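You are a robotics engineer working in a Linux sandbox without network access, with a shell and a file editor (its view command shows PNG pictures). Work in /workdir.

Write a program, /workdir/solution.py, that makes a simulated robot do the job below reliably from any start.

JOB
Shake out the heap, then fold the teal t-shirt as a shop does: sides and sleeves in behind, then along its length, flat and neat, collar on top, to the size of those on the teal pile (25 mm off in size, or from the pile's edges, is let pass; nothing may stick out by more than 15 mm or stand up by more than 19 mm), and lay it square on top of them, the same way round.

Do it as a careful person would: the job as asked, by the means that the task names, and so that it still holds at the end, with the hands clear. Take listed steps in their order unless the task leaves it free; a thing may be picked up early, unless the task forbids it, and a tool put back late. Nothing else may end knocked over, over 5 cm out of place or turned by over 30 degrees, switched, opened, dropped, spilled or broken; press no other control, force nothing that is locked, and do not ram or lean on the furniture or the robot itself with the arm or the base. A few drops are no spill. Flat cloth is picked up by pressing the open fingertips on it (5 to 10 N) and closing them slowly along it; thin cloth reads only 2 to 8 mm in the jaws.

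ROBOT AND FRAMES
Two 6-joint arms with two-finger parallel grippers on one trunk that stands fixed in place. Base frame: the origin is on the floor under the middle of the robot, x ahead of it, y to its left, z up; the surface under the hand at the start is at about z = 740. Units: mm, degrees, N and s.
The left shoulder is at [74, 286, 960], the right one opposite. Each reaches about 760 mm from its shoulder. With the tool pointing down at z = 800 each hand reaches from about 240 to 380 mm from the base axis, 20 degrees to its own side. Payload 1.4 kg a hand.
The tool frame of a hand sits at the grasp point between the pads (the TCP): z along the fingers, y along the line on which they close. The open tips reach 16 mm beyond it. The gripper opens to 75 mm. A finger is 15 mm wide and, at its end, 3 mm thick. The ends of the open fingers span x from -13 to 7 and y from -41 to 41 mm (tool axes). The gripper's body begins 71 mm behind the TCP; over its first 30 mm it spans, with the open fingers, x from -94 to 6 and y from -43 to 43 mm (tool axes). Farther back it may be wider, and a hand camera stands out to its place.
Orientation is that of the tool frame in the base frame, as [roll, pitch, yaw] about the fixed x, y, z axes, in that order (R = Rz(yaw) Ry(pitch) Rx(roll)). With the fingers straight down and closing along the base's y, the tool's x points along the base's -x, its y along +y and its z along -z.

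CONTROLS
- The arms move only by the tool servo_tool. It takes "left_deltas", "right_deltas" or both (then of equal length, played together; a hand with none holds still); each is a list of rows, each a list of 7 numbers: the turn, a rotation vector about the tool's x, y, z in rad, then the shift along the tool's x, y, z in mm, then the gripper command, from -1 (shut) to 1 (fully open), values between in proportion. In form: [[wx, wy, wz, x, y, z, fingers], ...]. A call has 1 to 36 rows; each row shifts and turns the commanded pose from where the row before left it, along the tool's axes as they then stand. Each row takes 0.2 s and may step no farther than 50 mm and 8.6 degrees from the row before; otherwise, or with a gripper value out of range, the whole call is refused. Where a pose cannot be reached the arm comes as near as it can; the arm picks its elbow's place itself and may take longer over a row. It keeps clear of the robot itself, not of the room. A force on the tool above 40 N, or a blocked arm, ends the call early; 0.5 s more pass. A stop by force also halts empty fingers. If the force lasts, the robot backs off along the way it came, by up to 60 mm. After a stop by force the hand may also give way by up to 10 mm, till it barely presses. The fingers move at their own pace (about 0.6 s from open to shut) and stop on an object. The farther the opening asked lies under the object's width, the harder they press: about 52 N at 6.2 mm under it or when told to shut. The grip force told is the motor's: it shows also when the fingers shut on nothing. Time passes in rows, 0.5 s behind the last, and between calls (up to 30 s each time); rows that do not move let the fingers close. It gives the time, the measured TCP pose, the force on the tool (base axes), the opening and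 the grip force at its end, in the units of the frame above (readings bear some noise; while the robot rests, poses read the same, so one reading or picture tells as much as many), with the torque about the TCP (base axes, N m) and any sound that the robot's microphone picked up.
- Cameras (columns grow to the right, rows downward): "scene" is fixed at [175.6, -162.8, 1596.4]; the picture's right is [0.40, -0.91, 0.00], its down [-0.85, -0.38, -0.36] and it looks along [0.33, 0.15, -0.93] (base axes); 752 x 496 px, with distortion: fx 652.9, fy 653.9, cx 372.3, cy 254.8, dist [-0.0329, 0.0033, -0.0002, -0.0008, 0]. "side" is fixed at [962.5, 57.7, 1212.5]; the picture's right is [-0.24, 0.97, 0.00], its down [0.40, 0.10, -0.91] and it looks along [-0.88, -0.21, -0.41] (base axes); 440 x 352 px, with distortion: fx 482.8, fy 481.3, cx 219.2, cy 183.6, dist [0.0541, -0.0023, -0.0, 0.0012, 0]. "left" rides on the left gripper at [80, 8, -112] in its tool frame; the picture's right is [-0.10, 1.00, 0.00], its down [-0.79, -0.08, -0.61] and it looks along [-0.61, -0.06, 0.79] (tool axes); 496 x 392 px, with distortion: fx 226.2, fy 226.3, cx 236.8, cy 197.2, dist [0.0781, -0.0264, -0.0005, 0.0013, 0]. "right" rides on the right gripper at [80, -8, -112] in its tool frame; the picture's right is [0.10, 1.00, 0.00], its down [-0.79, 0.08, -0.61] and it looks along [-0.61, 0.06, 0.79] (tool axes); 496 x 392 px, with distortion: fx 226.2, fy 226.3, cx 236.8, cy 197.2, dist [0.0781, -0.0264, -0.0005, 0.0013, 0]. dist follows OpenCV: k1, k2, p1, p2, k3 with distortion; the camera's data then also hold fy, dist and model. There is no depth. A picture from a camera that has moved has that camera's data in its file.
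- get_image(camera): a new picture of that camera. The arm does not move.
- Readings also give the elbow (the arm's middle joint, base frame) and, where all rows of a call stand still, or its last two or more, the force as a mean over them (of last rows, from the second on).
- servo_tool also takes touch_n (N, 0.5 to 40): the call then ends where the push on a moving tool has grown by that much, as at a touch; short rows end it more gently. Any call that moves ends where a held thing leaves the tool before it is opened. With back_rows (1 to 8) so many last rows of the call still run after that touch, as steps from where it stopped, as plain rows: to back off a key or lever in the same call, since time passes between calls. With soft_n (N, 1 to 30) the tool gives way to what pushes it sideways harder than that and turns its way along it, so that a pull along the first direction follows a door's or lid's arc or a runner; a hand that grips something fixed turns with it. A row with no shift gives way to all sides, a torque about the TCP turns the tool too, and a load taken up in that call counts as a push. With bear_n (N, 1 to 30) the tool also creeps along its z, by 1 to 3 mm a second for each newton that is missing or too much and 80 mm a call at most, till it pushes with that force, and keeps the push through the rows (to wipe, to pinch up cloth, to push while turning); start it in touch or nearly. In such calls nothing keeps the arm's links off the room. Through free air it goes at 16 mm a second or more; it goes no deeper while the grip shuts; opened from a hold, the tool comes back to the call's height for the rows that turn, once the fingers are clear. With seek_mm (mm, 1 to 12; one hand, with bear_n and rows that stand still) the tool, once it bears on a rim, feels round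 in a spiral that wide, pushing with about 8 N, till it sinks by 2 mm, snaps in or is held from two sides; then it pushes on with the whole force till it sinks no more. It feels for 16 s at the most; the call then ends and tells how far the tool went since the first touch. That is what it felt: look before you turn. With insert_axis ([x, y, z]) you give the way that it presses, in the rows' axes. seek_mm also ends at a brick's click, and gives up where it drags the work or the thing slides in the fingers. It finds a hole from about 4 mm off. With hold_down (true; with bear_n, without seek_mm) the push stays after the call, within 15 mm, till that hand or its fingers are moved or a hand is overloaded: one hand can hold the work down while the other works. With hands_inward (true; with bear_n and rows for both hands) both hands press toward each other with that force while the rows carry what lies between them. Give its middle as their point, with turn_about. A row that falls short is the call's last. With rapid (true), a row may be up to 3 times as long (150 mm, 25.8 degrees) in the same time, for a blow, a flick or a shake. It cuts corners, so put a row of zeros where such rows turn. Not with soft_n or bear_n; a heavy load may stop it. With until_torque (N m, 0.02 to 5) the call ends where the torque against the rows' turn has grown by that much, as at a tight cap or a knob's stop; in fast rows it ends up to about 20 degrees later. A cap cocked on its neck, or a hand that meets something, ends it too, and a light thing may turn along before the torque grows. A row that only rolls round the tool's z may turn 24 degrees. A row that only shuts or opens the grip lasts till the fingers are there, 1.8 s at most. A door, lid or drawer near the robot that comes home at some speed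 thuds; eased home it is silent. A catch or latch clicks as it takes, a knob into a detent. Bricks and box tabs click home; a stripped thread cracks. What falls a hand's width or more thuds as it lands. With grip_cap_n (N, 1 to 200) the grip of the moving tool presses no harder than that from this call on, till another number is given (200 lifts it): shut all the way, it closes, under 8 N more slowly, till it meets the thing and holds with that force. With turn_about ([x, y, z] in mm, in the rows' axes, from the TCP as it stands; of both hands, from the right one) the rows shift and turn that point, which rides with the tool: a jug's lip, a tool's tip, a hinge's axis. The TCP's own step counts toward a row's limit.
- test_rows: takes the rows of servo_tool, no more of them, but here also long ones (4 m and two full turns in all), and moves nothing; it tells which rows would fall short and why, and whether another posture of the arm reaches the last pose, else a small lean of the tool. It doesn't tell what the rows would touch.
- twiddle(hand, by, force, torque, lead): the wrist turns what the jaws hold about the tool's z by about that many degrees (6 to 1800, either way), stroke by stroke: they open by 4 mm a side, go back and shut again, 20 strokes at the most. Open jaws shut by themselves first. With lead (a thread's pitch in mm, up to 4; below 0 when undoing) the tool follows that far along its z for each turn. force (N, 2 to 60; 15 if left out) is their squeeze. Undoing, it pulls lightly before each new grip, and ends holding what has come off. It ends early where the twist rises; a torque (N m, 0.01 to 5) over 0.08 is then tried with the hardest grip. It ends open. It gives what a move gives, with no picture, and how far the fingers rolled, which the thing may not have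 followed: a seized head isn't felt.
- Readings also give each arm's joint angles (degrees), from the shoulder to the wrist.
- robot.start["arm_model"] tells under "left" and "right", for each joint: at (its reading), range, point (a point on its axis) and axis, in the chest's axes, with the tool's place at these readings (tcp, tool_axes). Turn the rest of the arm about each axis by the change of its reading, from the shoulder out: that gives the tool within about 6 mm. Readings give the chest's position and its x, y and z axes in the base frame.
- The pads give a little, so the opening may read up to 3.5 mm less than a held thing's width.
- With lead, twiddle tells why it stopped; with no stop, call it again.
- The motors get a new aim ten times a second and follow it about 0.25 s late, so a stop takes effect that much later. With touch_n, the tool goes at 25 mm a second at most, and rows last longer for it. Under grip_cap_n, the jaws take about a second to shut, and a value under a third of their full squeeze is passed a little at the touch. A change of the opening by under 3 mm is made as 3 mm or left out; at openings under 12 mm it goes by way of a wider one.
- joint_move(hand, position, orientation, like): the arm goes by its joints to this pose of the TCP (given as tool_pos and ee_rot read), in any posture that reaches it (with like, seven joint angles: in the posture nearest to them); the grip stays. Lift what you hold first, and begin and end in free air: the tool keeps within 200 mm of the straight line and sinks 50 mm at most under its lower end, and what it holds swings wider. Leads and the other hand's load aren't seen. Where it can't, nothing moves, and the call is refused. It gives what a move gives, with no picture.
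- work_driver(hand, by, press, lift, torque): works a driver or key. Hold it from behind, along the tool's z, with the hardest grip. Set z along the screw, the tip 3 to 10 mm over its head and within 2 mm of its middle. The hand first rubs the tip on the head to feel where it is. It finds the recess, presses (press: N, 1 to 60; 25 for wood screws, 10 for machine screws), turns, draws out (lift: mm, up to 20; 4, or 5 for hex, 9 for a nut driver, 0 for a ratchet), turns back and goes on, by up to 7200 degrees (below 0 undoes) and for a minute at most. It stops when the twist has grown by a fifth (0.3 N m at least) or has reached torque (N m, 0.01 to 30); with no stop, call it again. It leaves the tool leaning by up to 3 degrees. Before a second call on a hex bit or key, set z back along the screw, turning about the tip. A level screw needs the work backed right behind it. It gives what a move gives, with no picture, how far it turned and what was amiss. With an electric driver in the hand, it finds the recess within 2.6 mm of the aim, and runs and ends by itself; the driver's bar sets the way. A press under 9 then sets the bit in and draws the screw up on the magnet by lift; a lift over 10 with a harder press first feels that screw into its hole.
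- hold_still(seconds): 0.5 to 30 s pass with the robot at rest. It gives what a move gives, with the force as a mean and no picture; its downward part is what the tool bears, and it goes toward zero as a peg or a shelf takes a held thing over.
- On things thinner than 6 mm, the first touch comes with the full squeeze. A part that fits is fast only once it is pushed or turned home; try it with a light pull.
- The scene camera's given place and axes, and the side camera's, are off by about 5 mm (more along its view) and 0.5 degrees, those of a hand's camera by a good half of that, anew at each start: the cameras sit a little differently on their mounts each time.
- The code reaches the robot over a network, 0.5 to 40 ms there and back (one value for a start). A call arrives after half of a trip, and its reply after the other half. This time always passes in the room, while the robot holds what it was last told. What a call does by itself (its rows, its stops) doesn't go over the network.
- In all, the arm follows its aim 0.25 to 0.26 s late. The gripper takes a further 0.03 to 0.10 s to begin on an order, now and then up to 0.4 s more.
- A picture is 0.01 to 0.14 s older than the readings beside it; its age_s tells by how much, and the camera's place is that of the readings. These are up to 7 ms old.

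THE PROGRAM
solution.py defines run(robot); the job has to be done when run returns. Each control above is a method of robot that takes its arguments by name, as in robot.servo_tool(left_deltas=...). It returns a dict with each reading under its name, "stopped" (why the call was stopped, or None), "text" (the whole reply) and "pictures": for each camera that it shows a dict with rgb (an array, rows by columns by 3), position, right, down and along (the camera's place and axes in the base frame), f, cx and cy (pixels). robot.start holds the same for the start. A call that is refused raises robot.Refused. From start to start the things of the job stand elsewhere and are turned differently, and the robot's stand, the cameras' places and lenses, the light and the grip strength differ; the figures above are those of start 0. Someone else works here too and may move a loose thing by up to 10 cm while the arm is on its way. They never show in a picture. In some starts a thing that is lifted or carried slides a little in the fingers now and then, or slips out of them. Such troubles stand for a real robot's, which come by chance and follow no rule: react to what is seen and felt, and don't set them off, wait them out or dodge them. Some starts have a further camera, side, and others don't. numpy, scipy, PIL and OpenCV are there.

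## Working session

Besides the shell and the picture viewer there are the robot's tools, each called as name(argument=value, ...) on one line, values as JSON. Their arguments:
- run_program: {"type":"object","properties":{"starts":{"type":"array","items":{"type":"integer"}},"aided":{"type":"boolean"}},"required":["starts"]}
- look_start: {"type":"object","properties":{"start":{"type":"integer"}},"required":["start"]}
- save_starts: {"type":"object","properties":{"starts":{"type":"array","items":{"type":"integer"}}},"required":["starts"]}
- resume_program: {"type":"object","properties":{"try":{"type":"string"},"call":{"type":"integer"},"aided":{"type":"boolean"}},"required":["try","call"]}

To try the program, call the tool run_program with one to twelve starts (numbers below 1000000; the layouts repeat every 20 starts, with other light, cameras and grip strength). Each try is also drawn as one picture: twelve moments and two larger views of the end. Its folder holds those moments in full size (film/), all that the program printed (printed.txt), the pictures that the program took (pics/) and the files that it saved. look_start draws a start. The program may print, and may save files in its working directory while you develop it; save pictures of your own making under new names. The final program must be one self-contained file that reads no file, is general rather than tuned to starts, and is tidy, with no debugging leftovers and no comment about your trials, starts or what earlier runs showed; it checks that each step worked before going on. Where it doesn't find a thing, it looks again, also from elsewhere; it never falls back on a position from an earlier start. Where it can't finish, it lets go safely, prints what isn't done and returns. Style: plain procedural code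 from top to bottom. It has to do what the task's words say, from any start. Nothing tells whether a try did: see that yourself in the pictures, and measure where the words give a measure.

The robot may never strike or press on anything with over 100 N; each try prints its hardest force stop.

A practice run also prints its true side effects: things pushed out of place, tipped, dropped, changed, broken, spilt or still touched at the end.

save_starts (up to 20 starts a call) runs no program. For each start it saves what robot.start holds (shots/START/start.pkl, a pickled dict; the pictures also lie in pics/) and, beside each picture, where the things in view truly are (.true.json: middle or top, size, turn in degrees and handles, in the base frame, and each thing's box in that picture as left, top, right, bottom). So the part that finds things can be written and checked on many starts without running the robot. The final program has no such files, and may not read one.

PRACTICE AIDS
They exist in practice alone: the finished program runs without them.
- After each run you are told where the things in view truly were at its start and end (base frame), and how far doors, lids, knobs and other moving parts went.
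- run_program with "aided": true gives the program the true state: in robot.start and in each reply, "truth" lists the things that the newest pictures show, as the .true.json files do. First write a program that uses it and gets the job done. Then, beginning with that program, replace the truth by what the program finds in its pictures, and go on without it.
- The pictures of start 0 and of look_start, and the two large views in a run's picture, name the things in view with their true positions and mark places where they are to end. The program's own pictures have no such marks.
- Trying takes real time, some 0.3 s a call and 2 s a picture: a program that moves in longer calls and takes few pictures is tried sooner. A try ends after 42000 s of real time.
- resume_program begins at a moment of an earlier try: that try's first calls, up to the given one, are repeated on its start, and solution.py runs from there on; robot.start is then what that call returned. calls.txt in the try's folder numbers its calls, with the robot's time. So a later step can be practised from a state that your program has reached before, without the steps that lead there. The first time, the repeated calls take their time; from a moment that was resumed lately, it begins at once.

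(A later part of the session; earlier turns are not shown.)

```bash
cd /workdir/w; cat parts/c_hands.py
```

```text
from b_see import *
# ---------------------------------------------------------------- working with the fingertips

FINGER = 14.0   # from the grasp point to where cloth is held, along the fingers
SLANT = 0.55   # how far off square the board can be pushed
# The hand's camera, body and wrist: where they are on the tool, how far the robot's beam keeps them off, and their girth.
BULKY_PARTS = (((80, 0, -112), (201, 490, 892), 30), ((-44, 0, -100), (252, 540, 1060), 55), ((-44, 0, -166), (0, 0, 0), 55))
SWIVELS, TILTS = np.meshgrid(np.arange(-90, 91, 5.0), np.arange(-51, 124, 3.0), indexing="ij")


def tip_of(hand, read=False):
    """Where the fingertips are told to be, or where they are read to be, corrected."""
    axes = Rotation.from_euler("xyz", readings[hand + "_ee_rot"], degrees=True).as_matrix()
    position, axes = true_pose(hand, joints_for(hand, *((measured(hand), axes) if read else aim[hand][:2])))
    return position + FINGER * axes[:, 2]


def stance(hand):
    """Heading and tilt of the tool, as it is told to be."""
    axes = true_pose(hand, joints_for(hand, *aim[hand][:2]))[1]
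    heading = wrap(bearing(axes[:, :2] @ unit(90 + rolls[hand] * SIDE[hand])) - 90)
    return heading, np.degrees(np.arctan2(axes[:2, 2] @ unit(heading), -axes[2, 2]))


def clear_of_shelf(place, girth):
    """Furniture may stand a hand's width beyond the table's left end."""
    return local(place, world["table"])[..., 1] < TABLE_SIZE[1] / 2 + 60 - girth


def options(hand, tip, heading, firmness=1.0, lean=0, roll=0, finger=FINGER):
    """Joint angles and awkwardness of every stance that puts the fingertips here; inf where none does."""
    axes = tool_axes(heading + SWIVELS, TILTS, -roll * SIDE[hand])
    joints = true_joints(hand, tip - finger * axes[..., 2], axes)
    room = np.minimum(joints - JOINT_LOW, JOINT_HIGH - joints)
    clear = room.min(-1) > 0
    for corner, gap in (((100, 0, -112), 22), ((-94, 0, -71), 18), ((0, 50, -75), -8), ((0, -50, -75), -8)):
        place = at_height(tip, max(tip[2], TABLE_Z + 6)) + axes @ np.subtract(corner, (0, 0, finger))
        clear &= place[..., 2] > gap + np.where(inside(place[..., :2], world["board"], PILE_SIZE, -15), PILE_Z, TABLE_Z)
    tool, axes = pose_for(hand, joints)
    clear &= reach(hand, (tool - axes @ (44.4, 0, 166.2))[..., :2]) > 80   # the wrist keeps off the turntable's axis
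    elbow = shoulder(hand)[:2] + np.moveaxis((20 + 324 * unit(joints[..., 1])[1]) * unit(joints[..., 0]), 0, -1)
    clear &= clear_of_shelf(elbow, 50)
    for part, keep_out, girth in BULKY_PARTS:
        place = tool + axes @ part
        clear &= (np.abs(place) > keep_out).any(-1) & clear_of_shelf(place[..., :2], girth)
    cost = firmness * (SWIVELS / 20) ** 2 + ((TILTS - lean) / (12 if lean else 50)) ** 2
    cost += (np.maximum(0, 10 - room) ** 2).sum(-1) / 60
    return joints, np.where(clear, cost, np.inf)


def awkwardness(hand, tip, heading=0.0, firmness=1.0, lean=0, roll=0):
    return options(hand, tip, heading, firmness, lean, roll)[1].min()


def postures(hand, tips, turns, firmness, start=None):
    """The smoothest and least awkward joint angles along a path of the fingertips; a turn is heading, lean and roll."""
    def change(swivel, tilt):
        return ((SWIVELS - swivel) / 5) ** 2 + ((TILTS - tilt) / 6) ** 2

    totals, choices = [], []
    total = np.zeros(SWIVELS.shape) if start is None else change(start[0] - turns[0][0], start[1])
    steps = -np.add.outer(np.arange(-3, 4) ** 2, (np.arange(-6, 7) / 2) ** 2)
    for tip, (heading, lean, roll) in zip(tips, turns):
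        joints, cost = options(hand, tip, heading, firmness, lean, roll)
        total = ndimage.grey_erosion(total, structure=steps, mode="nearest") + cost
        if not np.isfinite(total.min()):
            raise Trouble(f"the {hand} hand cannot reach {np.round(tip)}")
        totals.append(total)
        choices.append(joints)
    path, onward = [], 0
    for total, joints in zip(totals[::-1], choices[::-1]):
        best = np.unravel_index((total + onward).argmin(), total.shape)
        onward = change(SWIVELS[best], TILTS[best])
        path.append(joints[best])
    return path[::-1]


def carry(paths, headings=None, pace=45, firmness=1.0, lean=0, rolled=()):
    """Moves the fingertips together along lines of points, turning evenly to the given headings and rolls."""
    rolled = rolls | dict(zip(HANDS, rolled))
    corners = {hand: np.array([tip_of(hand), *path], float) for hand, path in paths.items()}
    legs = np.max([np.linalg.norm(np.diff(points, axis=0), axis=1) for points in corners.values()], axis=0)
    turn = max(abs(heading - stance(hand)[0]) for hand, heading in headings.items()) if headings else 0
    counts = np.ceil(np.maximum(legs / pace, turn / 8 * legs / (legs.sum() + 1e-6))).clip(1).astype(int)
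    routes = {}
    for hand, points in corners.items():
        tips = np.vstack([np.linspace(a, b, count + 1)[1:] for a, b, count in zip(points, points[1:], counts)])
        heading, tilt = stance(hand)
        turns = np.linspace((heading, tilt if lean else 0, rolls[hand]),
                            (headings[hand] if headings else heading, lean, rolled[hand]), len(tips) + 1)
        routes[hand] = postures(hand, tips, turns[1:], firmness, (heading, tilt))
    rolls.update(rolled)
    sweep(routes, 140)


def shift(moves, grip=None, rows=1):
    """Small moves of the hands that leave their turn as it is."""
    play({hand: [(aim[hand][0] + np.array(move) * k / rows, aim[hand][1]) for k in range(1, rows + 1)]
          for hand, move in moves.items()}, grip)


def ease_off(hands):
    """Takes the push off hands that press on the table, so that they do not spring aside when they rise."""
    shift({hand: measured(hand) - aim[hand][0] for hand in hands}, rows=2)


def retire(hands):
    """Takes empty hands up and back to where they rest."""
    routes = {}
    for hand in hands:
        joints = joints_for(hand, *aim[hand][:2])
        raised = joints - (0, 25, 0, 0, 0, 0) if aim[hand][0][2] < 1000 else joints
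        routes[hand] = [raised, REST[hand]]
    sweep(routes)


def peek(hand, spot, offsets=(-90, 90)):
    """Pictures of the table before and behind a spot, by the camera of an empty hand."""
    pictures = []
    for offset in offsets:
        joints, cost = options(hand, at_height(np.add(spot, (offset, 0)), TABLE_Z), 0, 3, finger=320)
        sweep({hand: [joints[np.unravel_index(cost.argmin(), cost.shape)]]}, grip=-1, rest=1)
        pictures.append(take_picture(hand))
    return pictures


def hover(spots, headings, grip, firmness, lean=0, roll=0, height=18):
    """Brings open hands from above to just over their spots."""
    routes = {}
    for hand, spot in spots.items():
        tips = [at_height(spot, TABLE_Z + height + above) for above in (152, 102, 52, 0)]
        routes[hand] = postures(hand, tips, [(headings[hand], lean, roll)] * 4, firmness)
        rolls[hand] = roll
    sweep({hand: route[:3] for hand, route in routes.items()}, grip=grip)
    sweep({hand: route[3:] for hand, route in routes.items()}, pace=30)


def press(spots, force=8):
    """Lowers the fingertips onto their spots till they bear on the table with about this force."""
    unloaded, give, paths = {}, {}, {}
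    for hand, spot in spots.items():
        unloaded[hand] = readings[hand + "_contact_force"][2]
        # mm for each newton: the soft arm gives way upward and outward
        give[hand] = at_height(0.55 * unit(bearing(spot - shoulder(hand)[:2])), 1) * reach(hand, spot) ** 2 / 100000
        touch = aim[hand][0] + at_height(0.7 * (spot - tip_of(hand, read=True)[:2]).clip(-10, 10), TABLE_Z - 4 - tip_of(hand)[2])
        paths[hand] = [(place, aim[hand][1]) for place in ((aim[hand][0] + touch) / 2, touch, touch - 0.65 * force * give[hand])]
    play(paths)
    excess = {hand: np.clip(readings[hand + "_contact_force"][2] - unloaded[hand] - force, -4, 6) for hand in spots}
    if max(map(abs, excess.values())) > 2:
        shift({hand: excess[hand] * give[hand] for hand in spots})


def pinch(spots, headings, opening=0.4, firmness=1.0, lean=0, least=(1.0, 1.0, 1.0), deeper=(0, 0)):
    """Presses the open fingertips on the cloth and shuts them across the heading.

    Each try has to leave at least so many mm in the jaws; the next one is wider, and deeper in the cloth."""
    hover(spots, headings, opening, firmness, lean)
    for enough in least:
        press(spots)
        shift(dict.fromkeys(spots, (0, 0, 0)), grip=-1)
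        holding.update(hand for hand in spots if readings[hand + "_grip_width"] > enough)
        spots = {hand: spot + deeper for hand, spot in spots.items() if hand not in holding}
        if not spots:
            return
        opening += 0.1
        shift(dict.fromkeys(spots, (0, 0, 0)), grip=opening)
        shift({hand: (0, 0, TABLE_Z + 35 - tip_of(hand)[2]) for hand in spots}, rows=3)
        shift({hand: at_height(spot - tip_of(hand)[:2], 0) for hand, spot in spots.items()})
    raise Trouble("the fingers did not pick up the cloth")


def let_go(hands):
    """Opens the hands and draws them up."""
    holding.difference_update(hands)
    shift({hand: (0, 0, 0) for hand in hands}, grip=0.1)
    carry({hand: [at_height(tip_of(hand), max(tip_of(hand)[2] + 30, TABLE_Z + 200))] for hand in hands}, pace=40, firmness=0.3)


def gap():
    return np.linalg.norm(tip_of("left", read=True) - tip_of("right", read=True))


def pull_taut():
    """Moves the hands apart till the cloth between them holds them back; gives its length."""
    across = tip_of("left") - tip_of("right")
    across /= np.linalg.norm(across)
    while gap() < 860:
        strain = np.linalg.norm(tip_of("left") - tip_of("right")) - gap()
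        if strain > 30:
            return gap()
        carry({hand: [tip_of(hand) + (50 - strain) / 2 * SIDE[hand] * across] for hand in HANDS}, firmness=0.3)
    raise Trouble("the hands do not hold the same cloth")


def shake(hands, stroke, times=2):
    carry({hand: [tip_of(hand) + np.array(stroke) * out for out in (1, 1, 0, 0) * times] for hand in hands},
          pace=140, firmness=0.3)


def slide(hand, spot, poses, heading, opening):
    """Slides cloth through poses under the fingertips; the spot and the heading are in its own frame."""
    hover({hand: placed(spot, poses[0])}, {hand: poses[0][2] + heading}, opening, 3, height=35)
    carry({hand: [at_height(placed(spot, poses[0]), TABLE_Z - 7)]}, pace=15, firmness=3)
    spot = local(tip_of(hand, read=True)[:2], poses[0])
    carry({hand: [at_height(placed(spot, pose), TABLE_Z - 7) for pose in poses[1:]]}, {hand: poses[-1][2] + heading}, 32, 3)
    shift({hand: at_height(placed(spot, poses[-1]) - tip_of(hand, read=True)[:2], 0)})
    ease_off([hand])
    carry({hand: [tip_of(hand) + z * UP for z in (50, 180)]})
    retire([hand])


def moved(pose, step):
    """A pose shifted along its own axes."""
    return np.array([*placed(step, pose), pose[2]])


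def pivoted(pose, pivot, turn):
    """A pose swung about one of its own points till it has this turn."""
    return moved(np.array([*placed(pivot, pose), turn]), np.negative(pivot))


def push_lines(board, goal):
    """Where a fingertip may start, meet the board's long edge and end, to push it to the goal and turn it on the way."""
    ahead, aside = local(goal[:2], board)
    if abs(aside) < 20 < abs(ahead):   # lengthwise it can only be moved in a zigzag
        ahead, aside = ahead / 2, np.copysign(ahead / 2 / SLANT, -200 - board[1])
    side, turn = np.sign(aside), np.clip(np.radians(goal[2] - board[2]) / abs(aside), -0.0022, 0.0022)
    way = np.array([np.clip(ahead / abs(aside) + side * turn * BOARD_SIZE[1] / 2, -SLANT, SLANT), side])
    contact = -way * (BOARD_SIZE[1] / 2 + 3) + (BOARD_SIZE[1] / 2 * turn * aside / np.expm1(abs(aside) / 215), 0)
    for nearer in range(0, 201, 20):
        yield side, *placed(contact - (nearer, 0) + np.outer([-16, 0, min(abs(aside) + 16, 260 - nearer)], way), board)


def push_board(board, goal):
    """One push with shut fingers; where it can, the hand leans away from the pile."""
    for side, start, contact, end in push_lines(board, goal):
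        hand = "left" if start[1] + end[1] > -150 else "right"
        for heading, lean, roll, most in ((board[2] + 90 * side, 20, -90 * side * SIDE[hand], 3), (board[2], 0, 0, 8)):
            if all(awkwardness(hand, at_height(point, TABLE_Z), heading, 5, lean, roll) < most for point in (start, end)):
                hover({hand: start}, {hand: heading}, -1, 5, lean, roll)
                carry({hand: [at_height(point, TABLE_Z + 1) for point in (start, end)]}, {hand: heading}, 15, 5, lean)
                carry({hand: [at_height(end + start - contact, TABLE_Z + z) for z in (10, 190)]}, firmness=3, lean=lean)
                retire([hand])
                return
    raise Trouble("the board's edge is out of reach")


def move_board(goal, good=lambda pose: False):
    """Pushes the board towards a goal till it is seen in a good place."""
    for _ in range(9):
        if good(world["board"]) or np.abs(local(goal[:2], world["board"])).max() <= 20:
            return
        print('board', world["board"], 'goal', goal)
        push_board(world["board"], goal)
        find_board(look())
    raise Trouble("the board would not slide to its place")
```

```bash
cd /workdir/w; sed -n 1,520p parts/d_shirt.py
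```

```text
from c_hands import *
# ---------------------------------------------------------------- finding the shirt

# The shirt's own frame starts in the middle of its hem; x runs across it, and the collar lies towards -y.
HALF_OUTLINE = -np.array([(231, 0), (238, 395), (283, 377), (357, 482), (323, 532), (213, 607),
                          (93, 657), (78, 673), (50, 658), (20, 652)], float)
OUTLINE = np.vstack([HALF_OUTLINE, HALF_OUTLINE[::-1] * (-1, 1), HALF_OUTLINE[:1]])
CUFF = HALF_OUTLINE[3]   # the near sleeve's outermost tip
FOLD = 139.0   # from the middle to a side fold
SHOULDER, NECK, COLLAR = -637.0, -652.0, -673.0   # where the shirt ends: at a side fold, in the middle, and at most
BOTH_LAYERS = (2.7, 2.45, 2.45)   # the jaws read more than this when they hold front and back together


def largest_patch(field):
    labels, count = ndimage.label(ndimage.binary_opening(field > 0.5, iterations=2))
    sizes = np.bincount(labels.ravel())[1:]
    if not count or sizes.max() * CELL ** 2 < 1500:
        raise Trouble("the shirt is not in sight")
    return ndimage.binary_fill_holes(ndimage.binary_dilation(labels == 1 + sizes.argmax(), iterations=3, mask=field > 0.5))


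def cloth_on_table(pictures, z=TABLE_Z + 3):
    """A map that is 1 on the shirt, 0 on the bare table and nan where neither is seen; and the shirt's cells."""
    field = chart(pictures, "cloth", z, past_pile=True)
    shirt = largest_patch(field)
    return np.where(shirt, np.fmax(field, ndimage.binary_erosion(shirt, iterations=2)), field), shirt


def heap_on_table():
    """The cells that the shirt covers in every view, so that its height adds nothing to its outline."""
    pictures = look()
    views = [in_picture(picture, "cloth", MAP_XY, TABLE_Z + 6) for picture in pictures]
    views.append(np.where(np.abs(MAP_XY[..., 1] + 40) < 240,
                          in_picture(take_picture("scene"), "cloth", MAP_XY, TABLE_Z + 6), np.nan))
    return largest_patch(np.where(inside(MAP_XY, world["board"], BOARD_SIZE, -10), 0, np.fmin.reduce(views)))


def outermost_tip(shirt, origin):
    """The shirt's tip that is farthest from origin: where to pinch it, and the way that it points."""
    points = MAP_XY[shirt]
    tip = points[np.linalg.norm(points - origin, axis=1).argmax()]
    direction = bearing(tip - points[np.linalg.norm(points - tip, axis=1) < 60].mean(0))
    tip = points[np.linalg.norm(points - tip, axis=1) < 25].mean(0)
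    return tip, direction


def piece(wanted, outline=OUTLINE):
    points, normals = beads(outline, 8)
    keep = wanted(*points.T)
    return points[keep], normals[keep]


# Pieces of the outline on the side that is nearer to the robot.
HEM_PIECE = piece(lambda x, y: (x < 20) & (y > -220))
SHOULDER_PIECE = piece(lambda x, y: (x < 85) & (y < -590))
NECK_PIECE = piece(lambda x, y: (x > -120) & (y < -610))
# The chest with one sleeve, by how it is turned when the shirt is laid out from the other sleeve and the hem.
CHEST_PIECES = {-46: piece(lambda x, y: (x < 90) & (y < -300)), -134: piece(lambda x, y: (x > -90) & (y < -300))}
# The two ends of the shirt once its sides are folded in.
CHEST_END = tuple(map(np.vstack, zip(piece(lambda x, y: (np.abs(x) < FOLD) & (y < -600)),
                                     beads(np.array([(-FOLD, -450), (-FOLD, SHOULDER)]), 8),
                                     beads(np.array([(FOLD, SHOULDER), (FOLD, -450)]), 8))))
HEM_END = beads(np.array([(FOLD, -170), (FOLD - 5, 0), (5 - FOLD, 0), (-FOLD, -170)]), 8)
PAST_HEM = 68.0   # how far beyond the hem the shoulders are laid
# Side by side the hands lean inward; the farther they reach, the more they tip ahead: heading inward, lean and roll.
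UPRIGHT, TIPPED, STRETCHED = (90, 27, 0), (42, 43, -57), (29, 70, -80)


def fit(field, outline, pose, tolerance=5):
    """Settles a piece of the outline on the map; gives its pose and the share of it that fits."""
    pose, off = settle(field, *outline, pose)
    borne = inside(placed(outline[0], pose), world["table"], TABLE_SIZE, 10)
    return pose, np.mean(borne & (np.abs(off) < tolerance)) / max(borne.mean(), 0.7)


def search(field, outline, turns, tolerance=5):
    poses = best_poses(slopes_of(field, tolerance + 1), *outline, turns)
    return max((fit(field, outline, pose, tolerance) for pose in poses[:5]), key=lambda found: found[1])


def traced(shirt, pose, wanted):
    """A piece of the outline that the shirt has now, in the frame of pose."""
    rim = max(cv2.findContours(shirt.astype(np.uint8), cv2.RETR_EXTERNAL, cv2.CHAIN_APPROX_NONE)[0], key=len)
    rim = ndimage.gaussian_filter1d(MAP_ORIGIN + CELL * rim[:, 0, ::-1], 2, axis=0, mode="wrap")
    return piece(wanted, local(rim[::3], pose))


def follow(field, outline, pose):
    """Finds a traced outline again, near the pose where it should be now."""
    seen, share = search(field, outline, pose[2] + np.arange(-15, 16, 3), 8)
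    print("follow", pose, seen, share)
    return seen if share > 0.35 and np.linalg.norm(seen - pose) < 120 else pose


def edge_at(field, pose, start, end, reach=45):
    """How far the cloth's edge lies outside of a line in the frame of pose; outside is on the line's right."""
    points, normals = beads(np.array([start, end], float), 8)
    off = edge_offsets(lambda p: on_map(field, p), placed(points, pose), turned(normals, pose[2]), reach, 0.3)
    if np.isfinite(off).mean() < 0.3:
        raise Trouble("an edge of the shirt is not where it should be")
    return np.nanmedian(off)


def shows_print(pictures, pose):
    chest = placed(np.mgrid[-70:71:5, -530:-420:5].reshape(2, -1).T, pose)
    share = np.mean(on_map(chart(pictures, "teal", TABLE_Z + 3), chest) < 0.4)
    print("print", share)
    return share > 0.025


# ---------------------------------------------------------------- room on the table

def on_table(points, margin):
    return inside(points, world["table"], TABLE_SIZE, margin).all()


def choose_bed():
    """Where the shirt is to lie once its sides are folded: collar to the right, on the table and in reach."""
    return np.array([445.0, max(y for y in range(100, 291, 5) if y == 100 or on_table((790, y), 0)), 0.0])


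def board_places(side, turn):
    """Places on the table to which the board can be pushed from where it belongs, the nearest first."""
    for distance in range(0, 520, 10):
        for slant in sorted(np.linspace(-0.9, 0.9, 9) * SLANT, key=abs):
            pose = np.array([*placed(distance * np.array([slant, side]), world["home"]), turn])
            if on_table(placed(rectangle(*BOARD_SIZE), pose), -70):
                yield pose


def make_room():
    """Slides the board to the right till it is clear of the bed, but still in reach."""
    def effort(pose):
        return reach("right", placed((0, -BOARD_SIZE[1] / 2), pose)).clip(570) + 0.3 * np.linalg.norm(pose - world["home"])

    def room(pose):
        return COLLAR - local(placed(rectangle(*BOARD_SIZE), pose), world["bed"])[:, 1].max()

    goal = min((pose for pose in board_places(-1, world["bed"][2]) if room(pose) > 55), key=effort)
    print("room", goal, reach("right", placed((0, -BOARD_SIZE[1] / 2), goal)))
    move_board(goal, lambda pose: room(pose) > 28)


# ---------------------------------------------------------------- from a heap to a flat shirt

def across(direction, hand, spot):
    """The heading at which the jaws shut along a direction."""
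    outward = bearing(spot - shoulder(hand)[:2]) / 2
    return outward + wrap(2 * (direction + 90 - outward)) / 2


def pinch_tip(hand, shirt, origin):
    spot, direction = outermost_tip(shirt, origin)
    pinch({hand: spot}, {hand: across(direction, hand, spot)}, least=(1.8, 1.4, 1.0), deeper=-10 * unit(direction))


def raised(hand, height):
    return at_height(tip_of(hand), max(tip_of(hand)[2], TABLE_Z + height))


def hold_up(middle, length, height, rolled=(0, 0)):
    """Raises the cloth between the hands, level and taut; gives its length."""
    carry({hand: [raised(hand, 90), (450, middle + SIDE[hand] * length / 2, TABLE_Z + height)] for hand in HANDS},
          dict.fromkeys(HANDS, 0), 60, 0.3, rolled=rolled)
    return pull_taut()


def take_heap():
    """Takes the shirt by its outermost tip, with the right hand if that reaches it."""
    shirt = heap_on_table()
    middle = MAP_XY[shirt].mean(0)
    shirt &= np.minimum(reach("left", MAP_XY), reach("right", MAP_XY)) < 680
    shirt &= inside(MAP_XY, world["table"], TABLE_SIZE, 15) & (MAP_XY[..., 0] > 250)
    spot, _ = outermost_tip(shirt, middle)
    pinch_tip("right" if reach("right", spot) < max(650, reach("left", spot)) else "left", shirt, middle)


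def hand_over():
    """The left hand trails the shirt to the right, where the right hand takes the same tip."""
    retire(["right"])
    carry({"left": [raised("left", 160), (420, 170, 1400), (420, 140, 1100), (420, -150, TABLE_Z + 50),
                    (420, -200, TABLE_Z + 15)]}, {"left": -45}, 60, 0.1)
    let_go(["left"])
    retire(["left"])
    pinch_tip("right", heap_on_table(), (420, 370))


def shake_out(middle):
    """Shakes the shirt from the right hand, and takes the trailing corner with the left; gives their distance."""
    for z in (1390, 1180):
        retire(["left"])
        carry({"right": [raised("right", 160), (400, -60, 1300), (380, -100, 1530)]}, {"right": 35}, 60, 0.1)
        shake(["right"], (-20, 105, -15))
        carry({"right": [(390, -180, z + 100), (410, -330, z), (430, -450, z - 170)]}, {"right": -10}, 45, 0.1)
        trail = np.where(MAP_XY[..., 1] > -280, chart(peek("left", (405, -40)), "cloth", TABLE_Z + 3), 0)
        if (trail > 0.5).sum() * CELL ** 2 > 3000:
            pinch_tip("left", largest_patch(trail), (430, -640))
            return hold_up(middle, min(gap(), 630), 550)
    raise Trouble("the shirt does not hang down from the hand")


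def lay_away(middle, length, start, far, height):
    """Sweeps the shirt between the hands away over the table, so fast that what hangs down trails and lands flat."""
    def first_in_reach(choices, z):
        x = next((x for x in choices if all(awkwardness(hand, np.array([x, lanes[hand], TABLE_Z + z]), 0, 0.3, roll=rolls[hand]) < 8
                                            for hand in HANDS)), choices[-1])
        print("lay", x, z, length)
        return x, TABLE_Z + z

    lanes = {hand: middle + SIDE[hand] * (length + 16) / 2 for hand in HANDS}
    ends = np.array([first_in_reach(range(290, 450, 10), start), first_in_reach(range(far, 700, -5), height)])
    for shares, pace in (((0,), 40), ((0, 0, 0.17, 0.34, 0.51, 0.66, 0.78, 0.87, 0.93, 0.97, 1), 140)):
        way = ends[0] + np.outer(shares, ends[1] - ends[0])
        carry({hand: [(x, lanes[hand], z) for x, z in way] for hand in HANDS}, dict.fromkeys(HANDS, 0), pace, 0.3)


def take_shoulders():
    """Regrips till the hands hold a sleeve and the opposite corner, lays the chest out, and takes it by the shoulders."""
    middle = max(y for y in range(-200, 31, 5) if on_table((740, y + 375), 0))
    for attempt in range(10):
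        if "right" not in holding:
            hand_over()
        length = shake_out(middle)
        print("diagonal", length)
        if length < 722:   # not yet a sleeve and the opposite corner
            let_go(["left" if length > 600 and attempt % 2 == 0 else "right"])
            continue
        shake(HANDS, (-130, 0, 0))
        lay_away(middle, length, 490, 725, 75)
        let_go(["right"])
        field, _ = cloth_on_table(peek("right", (410, middle - 130)))
        pose, share, turn = max(((*search(field, outline, range(turn - 15, turn + 16, 3), 14), turn)
                                 for turn, outline in CHEST_PIECES.items()), key=lambda found: found[1])
        print("sleeve", pose, share)
        if share > 0.45 and abs(pose[2] - turn) < 12:
            let_go(["left"])
            retire(HANDS)
            neck, _ = fit(field, NECK_PIECE, pose)
            print("neck", neck, _, placed((FOLD, SHOULDER), neck) - placed((FOLD, SHOULDER), pose))
            pinch({"left": placed((-206, -595), pose), "right": placed((170, -609), neck)},
                  {"left": max(turn, -108), "right": turn + 154}, 0.35, 2)
            return
    raise Trouble("the shirt would not open")


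def take_one_side():
    """Shakes the shirt by its shoulders, so that front and back hang true, and takes the hem below the right hand."""
    middle = world["bed"][1] - 230
    width = hold_up(middle, 365, 690, (-70, -55))
    print("shoulders", width)
    shake(HANDS, (-110, 0, 0))
    devrun.snap()
    lay_away(middle, width, 660, 820, 220)
    carry({"left": [(780, middle + 40, TABLE_Z + 90)], "right": [(780, min(middle - 300, -330), TABLE_Z + 150)]}, pace=50, firmness=0.3)
    let_go(["left"])
    retire(["left"])
    devrun.snap()
    _, shirt = cloth_on_table(peek("left", (405, middle - 90)))
    corner = outermost(shirt, np.zeros(3), (-1, -1), (200, middle - 330), (560, middle))
    y = min(corner[1] + 98, middle - width / 2 + 95)
    edge = outermost(shirt, np.zeros(3), (-1, 0), (200, y - 8), (560, y + 8))
    print("corner", corner, edge, middle - width / 2)
    pinch({"left": edge + (22, 0)}, {"left": -12}, 0.35, 2, least=BOTH_LAYERS, deeper=(16, 0))
    spread_out((-65, 108))   # the right hand rolls the long way round, as the shirt has turned over since it took hold


# ---------------------------------------------------------------- folding

def spread_out(rolled):
    """Lifts the shirt by the two ends of a side's fold line, so that this side drops, and lays it out with that on top."""
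    middle = world["bed"][1] + SHOULDER / 2
    length = hold_up(middle, 565, 580, rolled)
    print("side", length)
    shake(HANDS, (-110, 0, 0))
    devrun.snap()
    lay_away(middle, length, 540, 795, 45)
    devrun.snap()
    let_go(HANDS)
    retire(HANDS)


def outermost(shirt, pose, way, low, high):
    """The shirt's last point in one direction, within a box; all in the frame of pose."""
    points = local(MAP_XY[shirt], pose)
    points = points[((points > low) & (points < high)).all(1)]
    if not len(points):
        raise Trouble("the shirt does not lie spread out")
    return points[points @ way > (points @ way).max() - 4].mean(0)


def find_flat_shirt():
    """Maps the spread shirt; gives its pose as the hem and as the near shoulder show it, and whether it lies face up."""
    pictures = look()
    field, shirt = cloth_on_table(pictures)
    (hem, hem_share), (top, top_share) = (search(field, outline, range(-21, 22, 3)) for outline in (HEM_PIECE, SHOULDER_PIECE))
    print("inspect", hem, hem_share, top, top_share)
    if min(hem_share, top_share) < 0.55 or np.linalg.norm(placed((0, NECK), top) - placed((0, NECK), hem)) > 90:
        raise Trouble("the shirt does not lie flat")
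    return field, shirt, hem, top, shows_print(pictures, top)


def hem_corner(shirt, hem):
    return outermost(shirt, hem, (-1, 1), (-300, -150), (0, 50))


def fold_first_side():
    """Sees to it that the shirt lies on its face, with the far side folded in; gives what is seen of it."""
    field, shirt, hem, top, face_up = find_flat_shirt()
    if face_up:
        edge = outermost(shirt, hem, (0, 1), (-FOLD - 40, -100), (-FOLD - 25, 50))[1]
        pinch({"left": placed((-FOLD + 4, edge - 22), hem), "right": placed((-FOLD - 10, SHOULDER + 20), top)},
              {hand: top[2] - 90 * SIDE[hand] for hand in HANDS}, 0.35, 2, 25, BOTH_LAYERS)
        spread_out((-65, -65))
        field, shirt, hem, top, face_up = find_flat_shirt()
    if face_up:
        raise Trouble("the shirt does not lie on its face")
    return field, shirt, hem, top


def fold_second_side(field, shirt, hem, top):
    """Turns the near side and its sleeve over like a page, about a line parallel to the first fold."""
    body = np.array([*hem[:2], bearing(hem[:2] - placed((0, NECK), top)) - 90])
    far = [(FOLD + 10 + edge_at(field, body, (FOLD + 10, y - 60), (FOLD + 10, y + 60)), y) for y in (-100, -500)]
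    cuff = placed(outermost(shirt, body, (-1, 0), (-450, -560), (0, -400)), body)
    print("fold", far, "slack", placed(CUFF, body) - cuff, body)
    if np.linalg.norm(placed(CUFF, body) - cuff) > 48:
        raise Trouble("the first side is not folded in neatly")
    far = placed(far, body)
    strip = moved(np.array([*far[0], bearing(far[0] - far[1]) - 90]), (-FOLD - 22, 100))   # folds and pinches take up 22 mm
    pinch({"left": placed(hem_corner(shirt, hem) + (-2, -14), hem), "right": cuff + (10, -20)},
          {"left": hem[2] - 90, "right": top[2] + 102}, 0.1)
    drawn = strip - (0, 0, np.degrees(max(0, placed((0, -500), strip)[0] - 660) / 500))
    print("strip", strip, drawn)
    arcs = {}
    for hand in HANDS:
        radius, y = local(tip_of(hand, read=True)[:2], strip) + (FOLD, 2 * SIDE[hand])
        arcs[hand] = [at_height(placed((radius * unit(angle)[0] - FOLD, y), drawn),
                                TABLE_Z + 8 + angle / 15 - 0.88 * radius * unit(angle)[1]) for angle in range(0, 181, 30)]
    carry({hand: arc[:1] for hand, arc in arcs.items()}, pace=20)
    carry({hand: arc[1:] for hand, arc in arcs.items()}, {"left": strip[2], "right": strip[2] - 15}, 35, 3, rolled=(-90, -90))
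    holding.clear()
    shift(dict.fromkeys(HANDS, (0, 0, 0)), grip=0.1)
    carry({"left": [tip_of("left") + (45, 0, z) for z in (0, 180)], "right": [tip_of("right") + (25, 0, z) for z in (12, 180)]},
          pace=25, firmness=0.3)
    retire(HANDS)


def side_edges(field, pose, y):
    """Where the two side folds are, around y in the frame of pose."""
    return (-FOLD - edge_at(field, pose, (-FOLD, y + 30), (-FOLD, y - 30)),
            FOLD + edge_at(field, pose, (FOLD, y - 30), (FOLD, y + 30)))


def boxed(shirt, turns):
    """The pose of the smallest rectangle round the cloth, in the middle of its end towards +y."""
    turn = min(turns, key=lambda turn: np.ptp(turned(MAP_XY[shirt], -turn), axis=0).prod())
    x, y = turned(MAP_XY[shirt], -turn).T
    return np.array([*turned(((x.min() + x.max()) / 2, y.max()), turn), turn])


def near_edge(y):
    """Where the table begins, at this distance to the side."""
    return next(x for x in range(100, 600) if on_table((x, y), 0))


def swing_round():
    """Swings the collar end towards the robot, as far as the table goes, so that both hands reach the shoulders."""
    field, shirt = cloth_on_table(look(), TABLE_Z + 5)
    poses = [centred(field, boxed(shirt, range(-20, 21)), (-100, -500))]
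    widths = [np.ptp(side_edges(field, poses[0], y)) for y in (-60, -300, -550)]
    print("widths", widths)
    while len(poses) < 20:
        pose = pivoted(poses[-1], (0, -160), poses[-1][2] - 4)
        corner = placed((-FOLD, SHOULDER), pose)
        if corner[0] < 238 or not on_table(corner, 0):
            break
        poses.append(pose)
    print("swing", poses[-1])
    slide("right", (-105, -500), poses, 30, -0.2)


def centred(field, pose, stations):
    """A pose set midway between the side folds, as they lie at two places along the shirt."""
    low, high = (placed((np.mean(side_edges(field, pose, y)), y), pose) for y in stations)
    return moved(np.array([*high, wrap(bearing(low - high) - 90)]), (0, -stations[1]))


def find_end(field, outline, turns, stations):
    """The shirt's pose as one end of it shows it, once its sides are folded in."""
    pose, share = search(field, outline, turns, 8)
    print("end", pose, share)
    if share < 0.55:
        raise Trouble("the sides are not folded in neatly")
    return centred(field, pose, stations)


def fold_length():
    """Rolls the chest over onto the hem's half, so low that the sleeves cannot drop out.

    The arms are too short for one stroke: half way they press down and draw the whole shirt round and nearer."""
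    def tip(hand, pose, y, z):
        return at_height(placed((lanes[hand], y), pose), TABLE_Z + z)

    def headings(style, pose):
        return {hand: pose[2] + 90 - style[0] * SIDE[hand] for hand in HANDS}

    def go(style, *steps):
        carry({hand: [tip(hand, *step) for step in steps] for hand in HANDS}, headings(style, steps[-1][0]), 28,
              lean=style[1], rolled=style[2:] * 2)
        devrun.snap(("side", "scene"))

    def middle():
        return np.mean([tip_of(hand, read=True)[:2] for hand in HANDS], axis=0)

    def farthest(style, last, z, most=5):
        for y in np.arange(last, SHOULDER + 200, -5):
            if all(awkwardness(hand, tip(hand, hem, y, z), headings(style, hem)[hand], 1, *style[1:]) < most for hand in HANDS):
                break
        return y

    def draw(poses, y):
        go(TIPPED, (hem, y, -4))
        held = local(middle(), hem)
        go(UPRIGHT, *[(pose, y, -5) for pose in poses])
        ease_off(HANDS)
        picture = take_picture("scene")
        devrun.keep([picture])
        seen = follow(in_picture(picture, "cloth", MAP_XY, TABLE_Z + 10), outline, moved(np.r_[middle(), -90], -held))
        return np.r_[seen[:2], bearing(seen[:2] - middle()) - bearing(-held)]

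    field, shirt = cloth_on_table(look(), TABLE_Z + 9)
    chest = find_end(field, CHEST_END, range(-78, -23, 3), (-450, -590))
    hem = find_end(field, HEM_END, range(-66, -11, 3), (-90, -300))
    outline = traced(shirt, hem, lambda x, y: y > -170)
    lane = np.ptp(side_edges(field, chest, -590)) / 2 - 25
    lanes = {hand: -SIDE[hand] * lane for hand in HANDS}
    ends = {hand: SHOULDER - edge_at(field, chest, (x - 8, SHOULDER), (x + 8, SHOULDER)) for hand, x in lanes.items()}
    print("lane", lane, ends, chest, hem, np.ptp(side_edges(field, hem, -50)))
    pinch({hand: tip(hand, chest, ends[hand] + 9, 0)[:2] for hand in HANDS}, headings(UPRIGHT, chest), 0.2, 3, UPRIGHT[1])
    lanes = {hand: local(tip_of(hand, read=True)[:2], chest)[0] - 2 * SIDE[hand] for hand in HANDS}
    y = farthest(TIPPED, -320, -4)
    go(UPRIGHT, (chest, SHOULDER + 35, 30), (chest, SHOULDER + 75, 52))
    go(TIPPED, (chest, SHOULDER + 140, 52), (hem, y, 54))
    pivot = (0, -110)
    spare = placed(pivot, hem)[0] - pivot[1] + (SHOULDER + y) / 2 - max(near_edge(0) - 30, 190)
    drawn = moved(hem, (0, spare / unit(hem[2])[1]))
    hem = draw([pivoted(drawn, pivot, turn) for turn in np.linspace(hem[2], -94, 7)], y)
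    end = farthest(STRETCHED, PAST_HEM, 25)
    print("stroke", lanes, y, drawn, hem, end)
    go(TIPPED, (hem, local(middle(), hem)[1] + 10, 48), (hem, -170, 62))
    go(STRETCHED, (hem, -110, 72), (hem, end - 30, 120))
    go(STRETCHED, (hem, end - 10, 70), (hem, end, 27))
    holding.clear()
    shift(dict.fromkeys(HANDS, (0, 0, 0)), grip=-0.3)
    lanes = {hand: x + 18 * SIDE[hand] for hand, x in lanes.items()}
    go(STRETCHED, (hem, farthest(STRETCHED, end + 55, 40, 12), 40))   # the lower fingers turn the collar over
    let_go(HANDS)
    retire(HANDS)


def find_packet(pictures):
    """The folded shirt's pose, in the middle of its crease and with x towards the collar; its width there; its outline."""
    field, shirt = cloth_on_table(pictures, TABLE_Z + 12)
    pose = centred(field, boxed(shirt, range(50, 131)), (-60, -280))
    pose = moved(pose, (0, edge_at(field, pose, (100, 0), (-100, 0))))
    packet, size = pose - (0, 0, 90), np.ptp(local(MAP_XY[shirt], pose), axis=0)[::-1]
    print("packet", packet, size, [np.ptp(side_edges(field, pose, y)) for y in (-40, -160, -240, -310)])
    return packet, np.ptp(side_edges(field, pose, -40)), traced(shirt, packet, lambda x, y: x > 30)


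def scoop(packet, width):
    """Slips a finger of each hand under the folded shirt, from the sides and near the crease, and grips it there.

    Gives where each hand holds it, in its own frame, and at what height that hand felt the table."""
    spots = {hand: placed((35, SIDE[hand] * (width / 2 + 12)), packet) for hand in HANDS}
    hover(spots, {hand: packet[2] - 60 * SIDE[hand] for hand in HANDS}, 0.2, 0.5, 63, 90, 40)
    shift(dict.fromkeys(HANDS, (0, 0, -37)), rows=3)
    grips = {hand: np.array([35, SIDE[hand] * width / 2, TABLE_Z - 16 + (measured(hand) - aim[hand][0])[2]]) for hand in HANDS}
    steer(grips, packet, [(0, 12, 17), (2, -16, 17)], pace=10)
    for hand in HANDS:   # a finger that has jammed on the table is raised a little
        grips[hand][2] += 5 * (np.linalg.norm(measured(hand) - aim[hand][0]) > 20)
    steer(grips, packet, [(2, -16, 17), (5, -44, 17)], pace=10)
    shift(dict.fromkeys(HANDS, (0, 0, 0)), grip=-1)
    holding.update(HANDS)
    for hand in HANDS:
        grips[hand][:2] = local(tip_of(hand, read=True)[:2], packet) + (-6, 14 * SIDE[hand])
    print("grips", grips)
    return grips


def steer(grips, pose, steps, pace=25, heading=60, lean=63):
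    """Moves the hands to their grips on a folded shirt at this pose, and by steps ahead, outward and up from there."""
    paths = {hand: [grip + np.multiply(step, (1, SIDE[hand], 1)) for step in steps] for hand, grip in grips.items()}
    carry({hand: [at_height(placed(point[:2], pose), point[2]) for point in path] for hand, path in paths.items()},
          {hand: pose[2] - heading * SIDE[hand] for hand in grips}, pace, 0.5, lean=lean)
    devrun.snap(("side", "scene"))


def release(grips, pose, height, heading=60, lean=63):
    """Draws the lower fingers out from under the folded shirt, each while the other hand keeps it in place."""
    def draw_out(hand):
        holding.discard(hand)
        shift({hand: (0, 0, 0)}, grip=-0.2)
        steer({hand: grips[hand]}, pose, [(-8, 55, height + 8), (-8, 70, height + 60)], 25, heading, lean)

    draw_out("right")
    shift({"right": (0, 0, 0)}, grip=-1)
    steer({"right": grips["right"]}, pose, [(5, -15, height + 55), (5, -15, height - 2)], 30, heading, min(lean, 45))
    draw_out("left")
    steer({"right": grips["right"]}, pose, [(5, -15, height + 60)], 30, heading, min(lean, 45))
    steer(grips, np.array([380, pose[1], 0]), [(0, 90, 280)], 60, heading, 30)
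    retire(HANDS)


def push_away():
    """Slides the folded shirt to the back of the table, so that the board fits in before it."""
    packet, width, _ = find_packet(look())
    if abs(packet[1]) > 55 or abs(packet[2]) > 7:
        centre = placed((120, 0), packet)
        lever = np.clip(125 ** 2 * np.radians(packet[2]) * centre[1] / (centre[1] ** 2 + 100), -100, 60)
```

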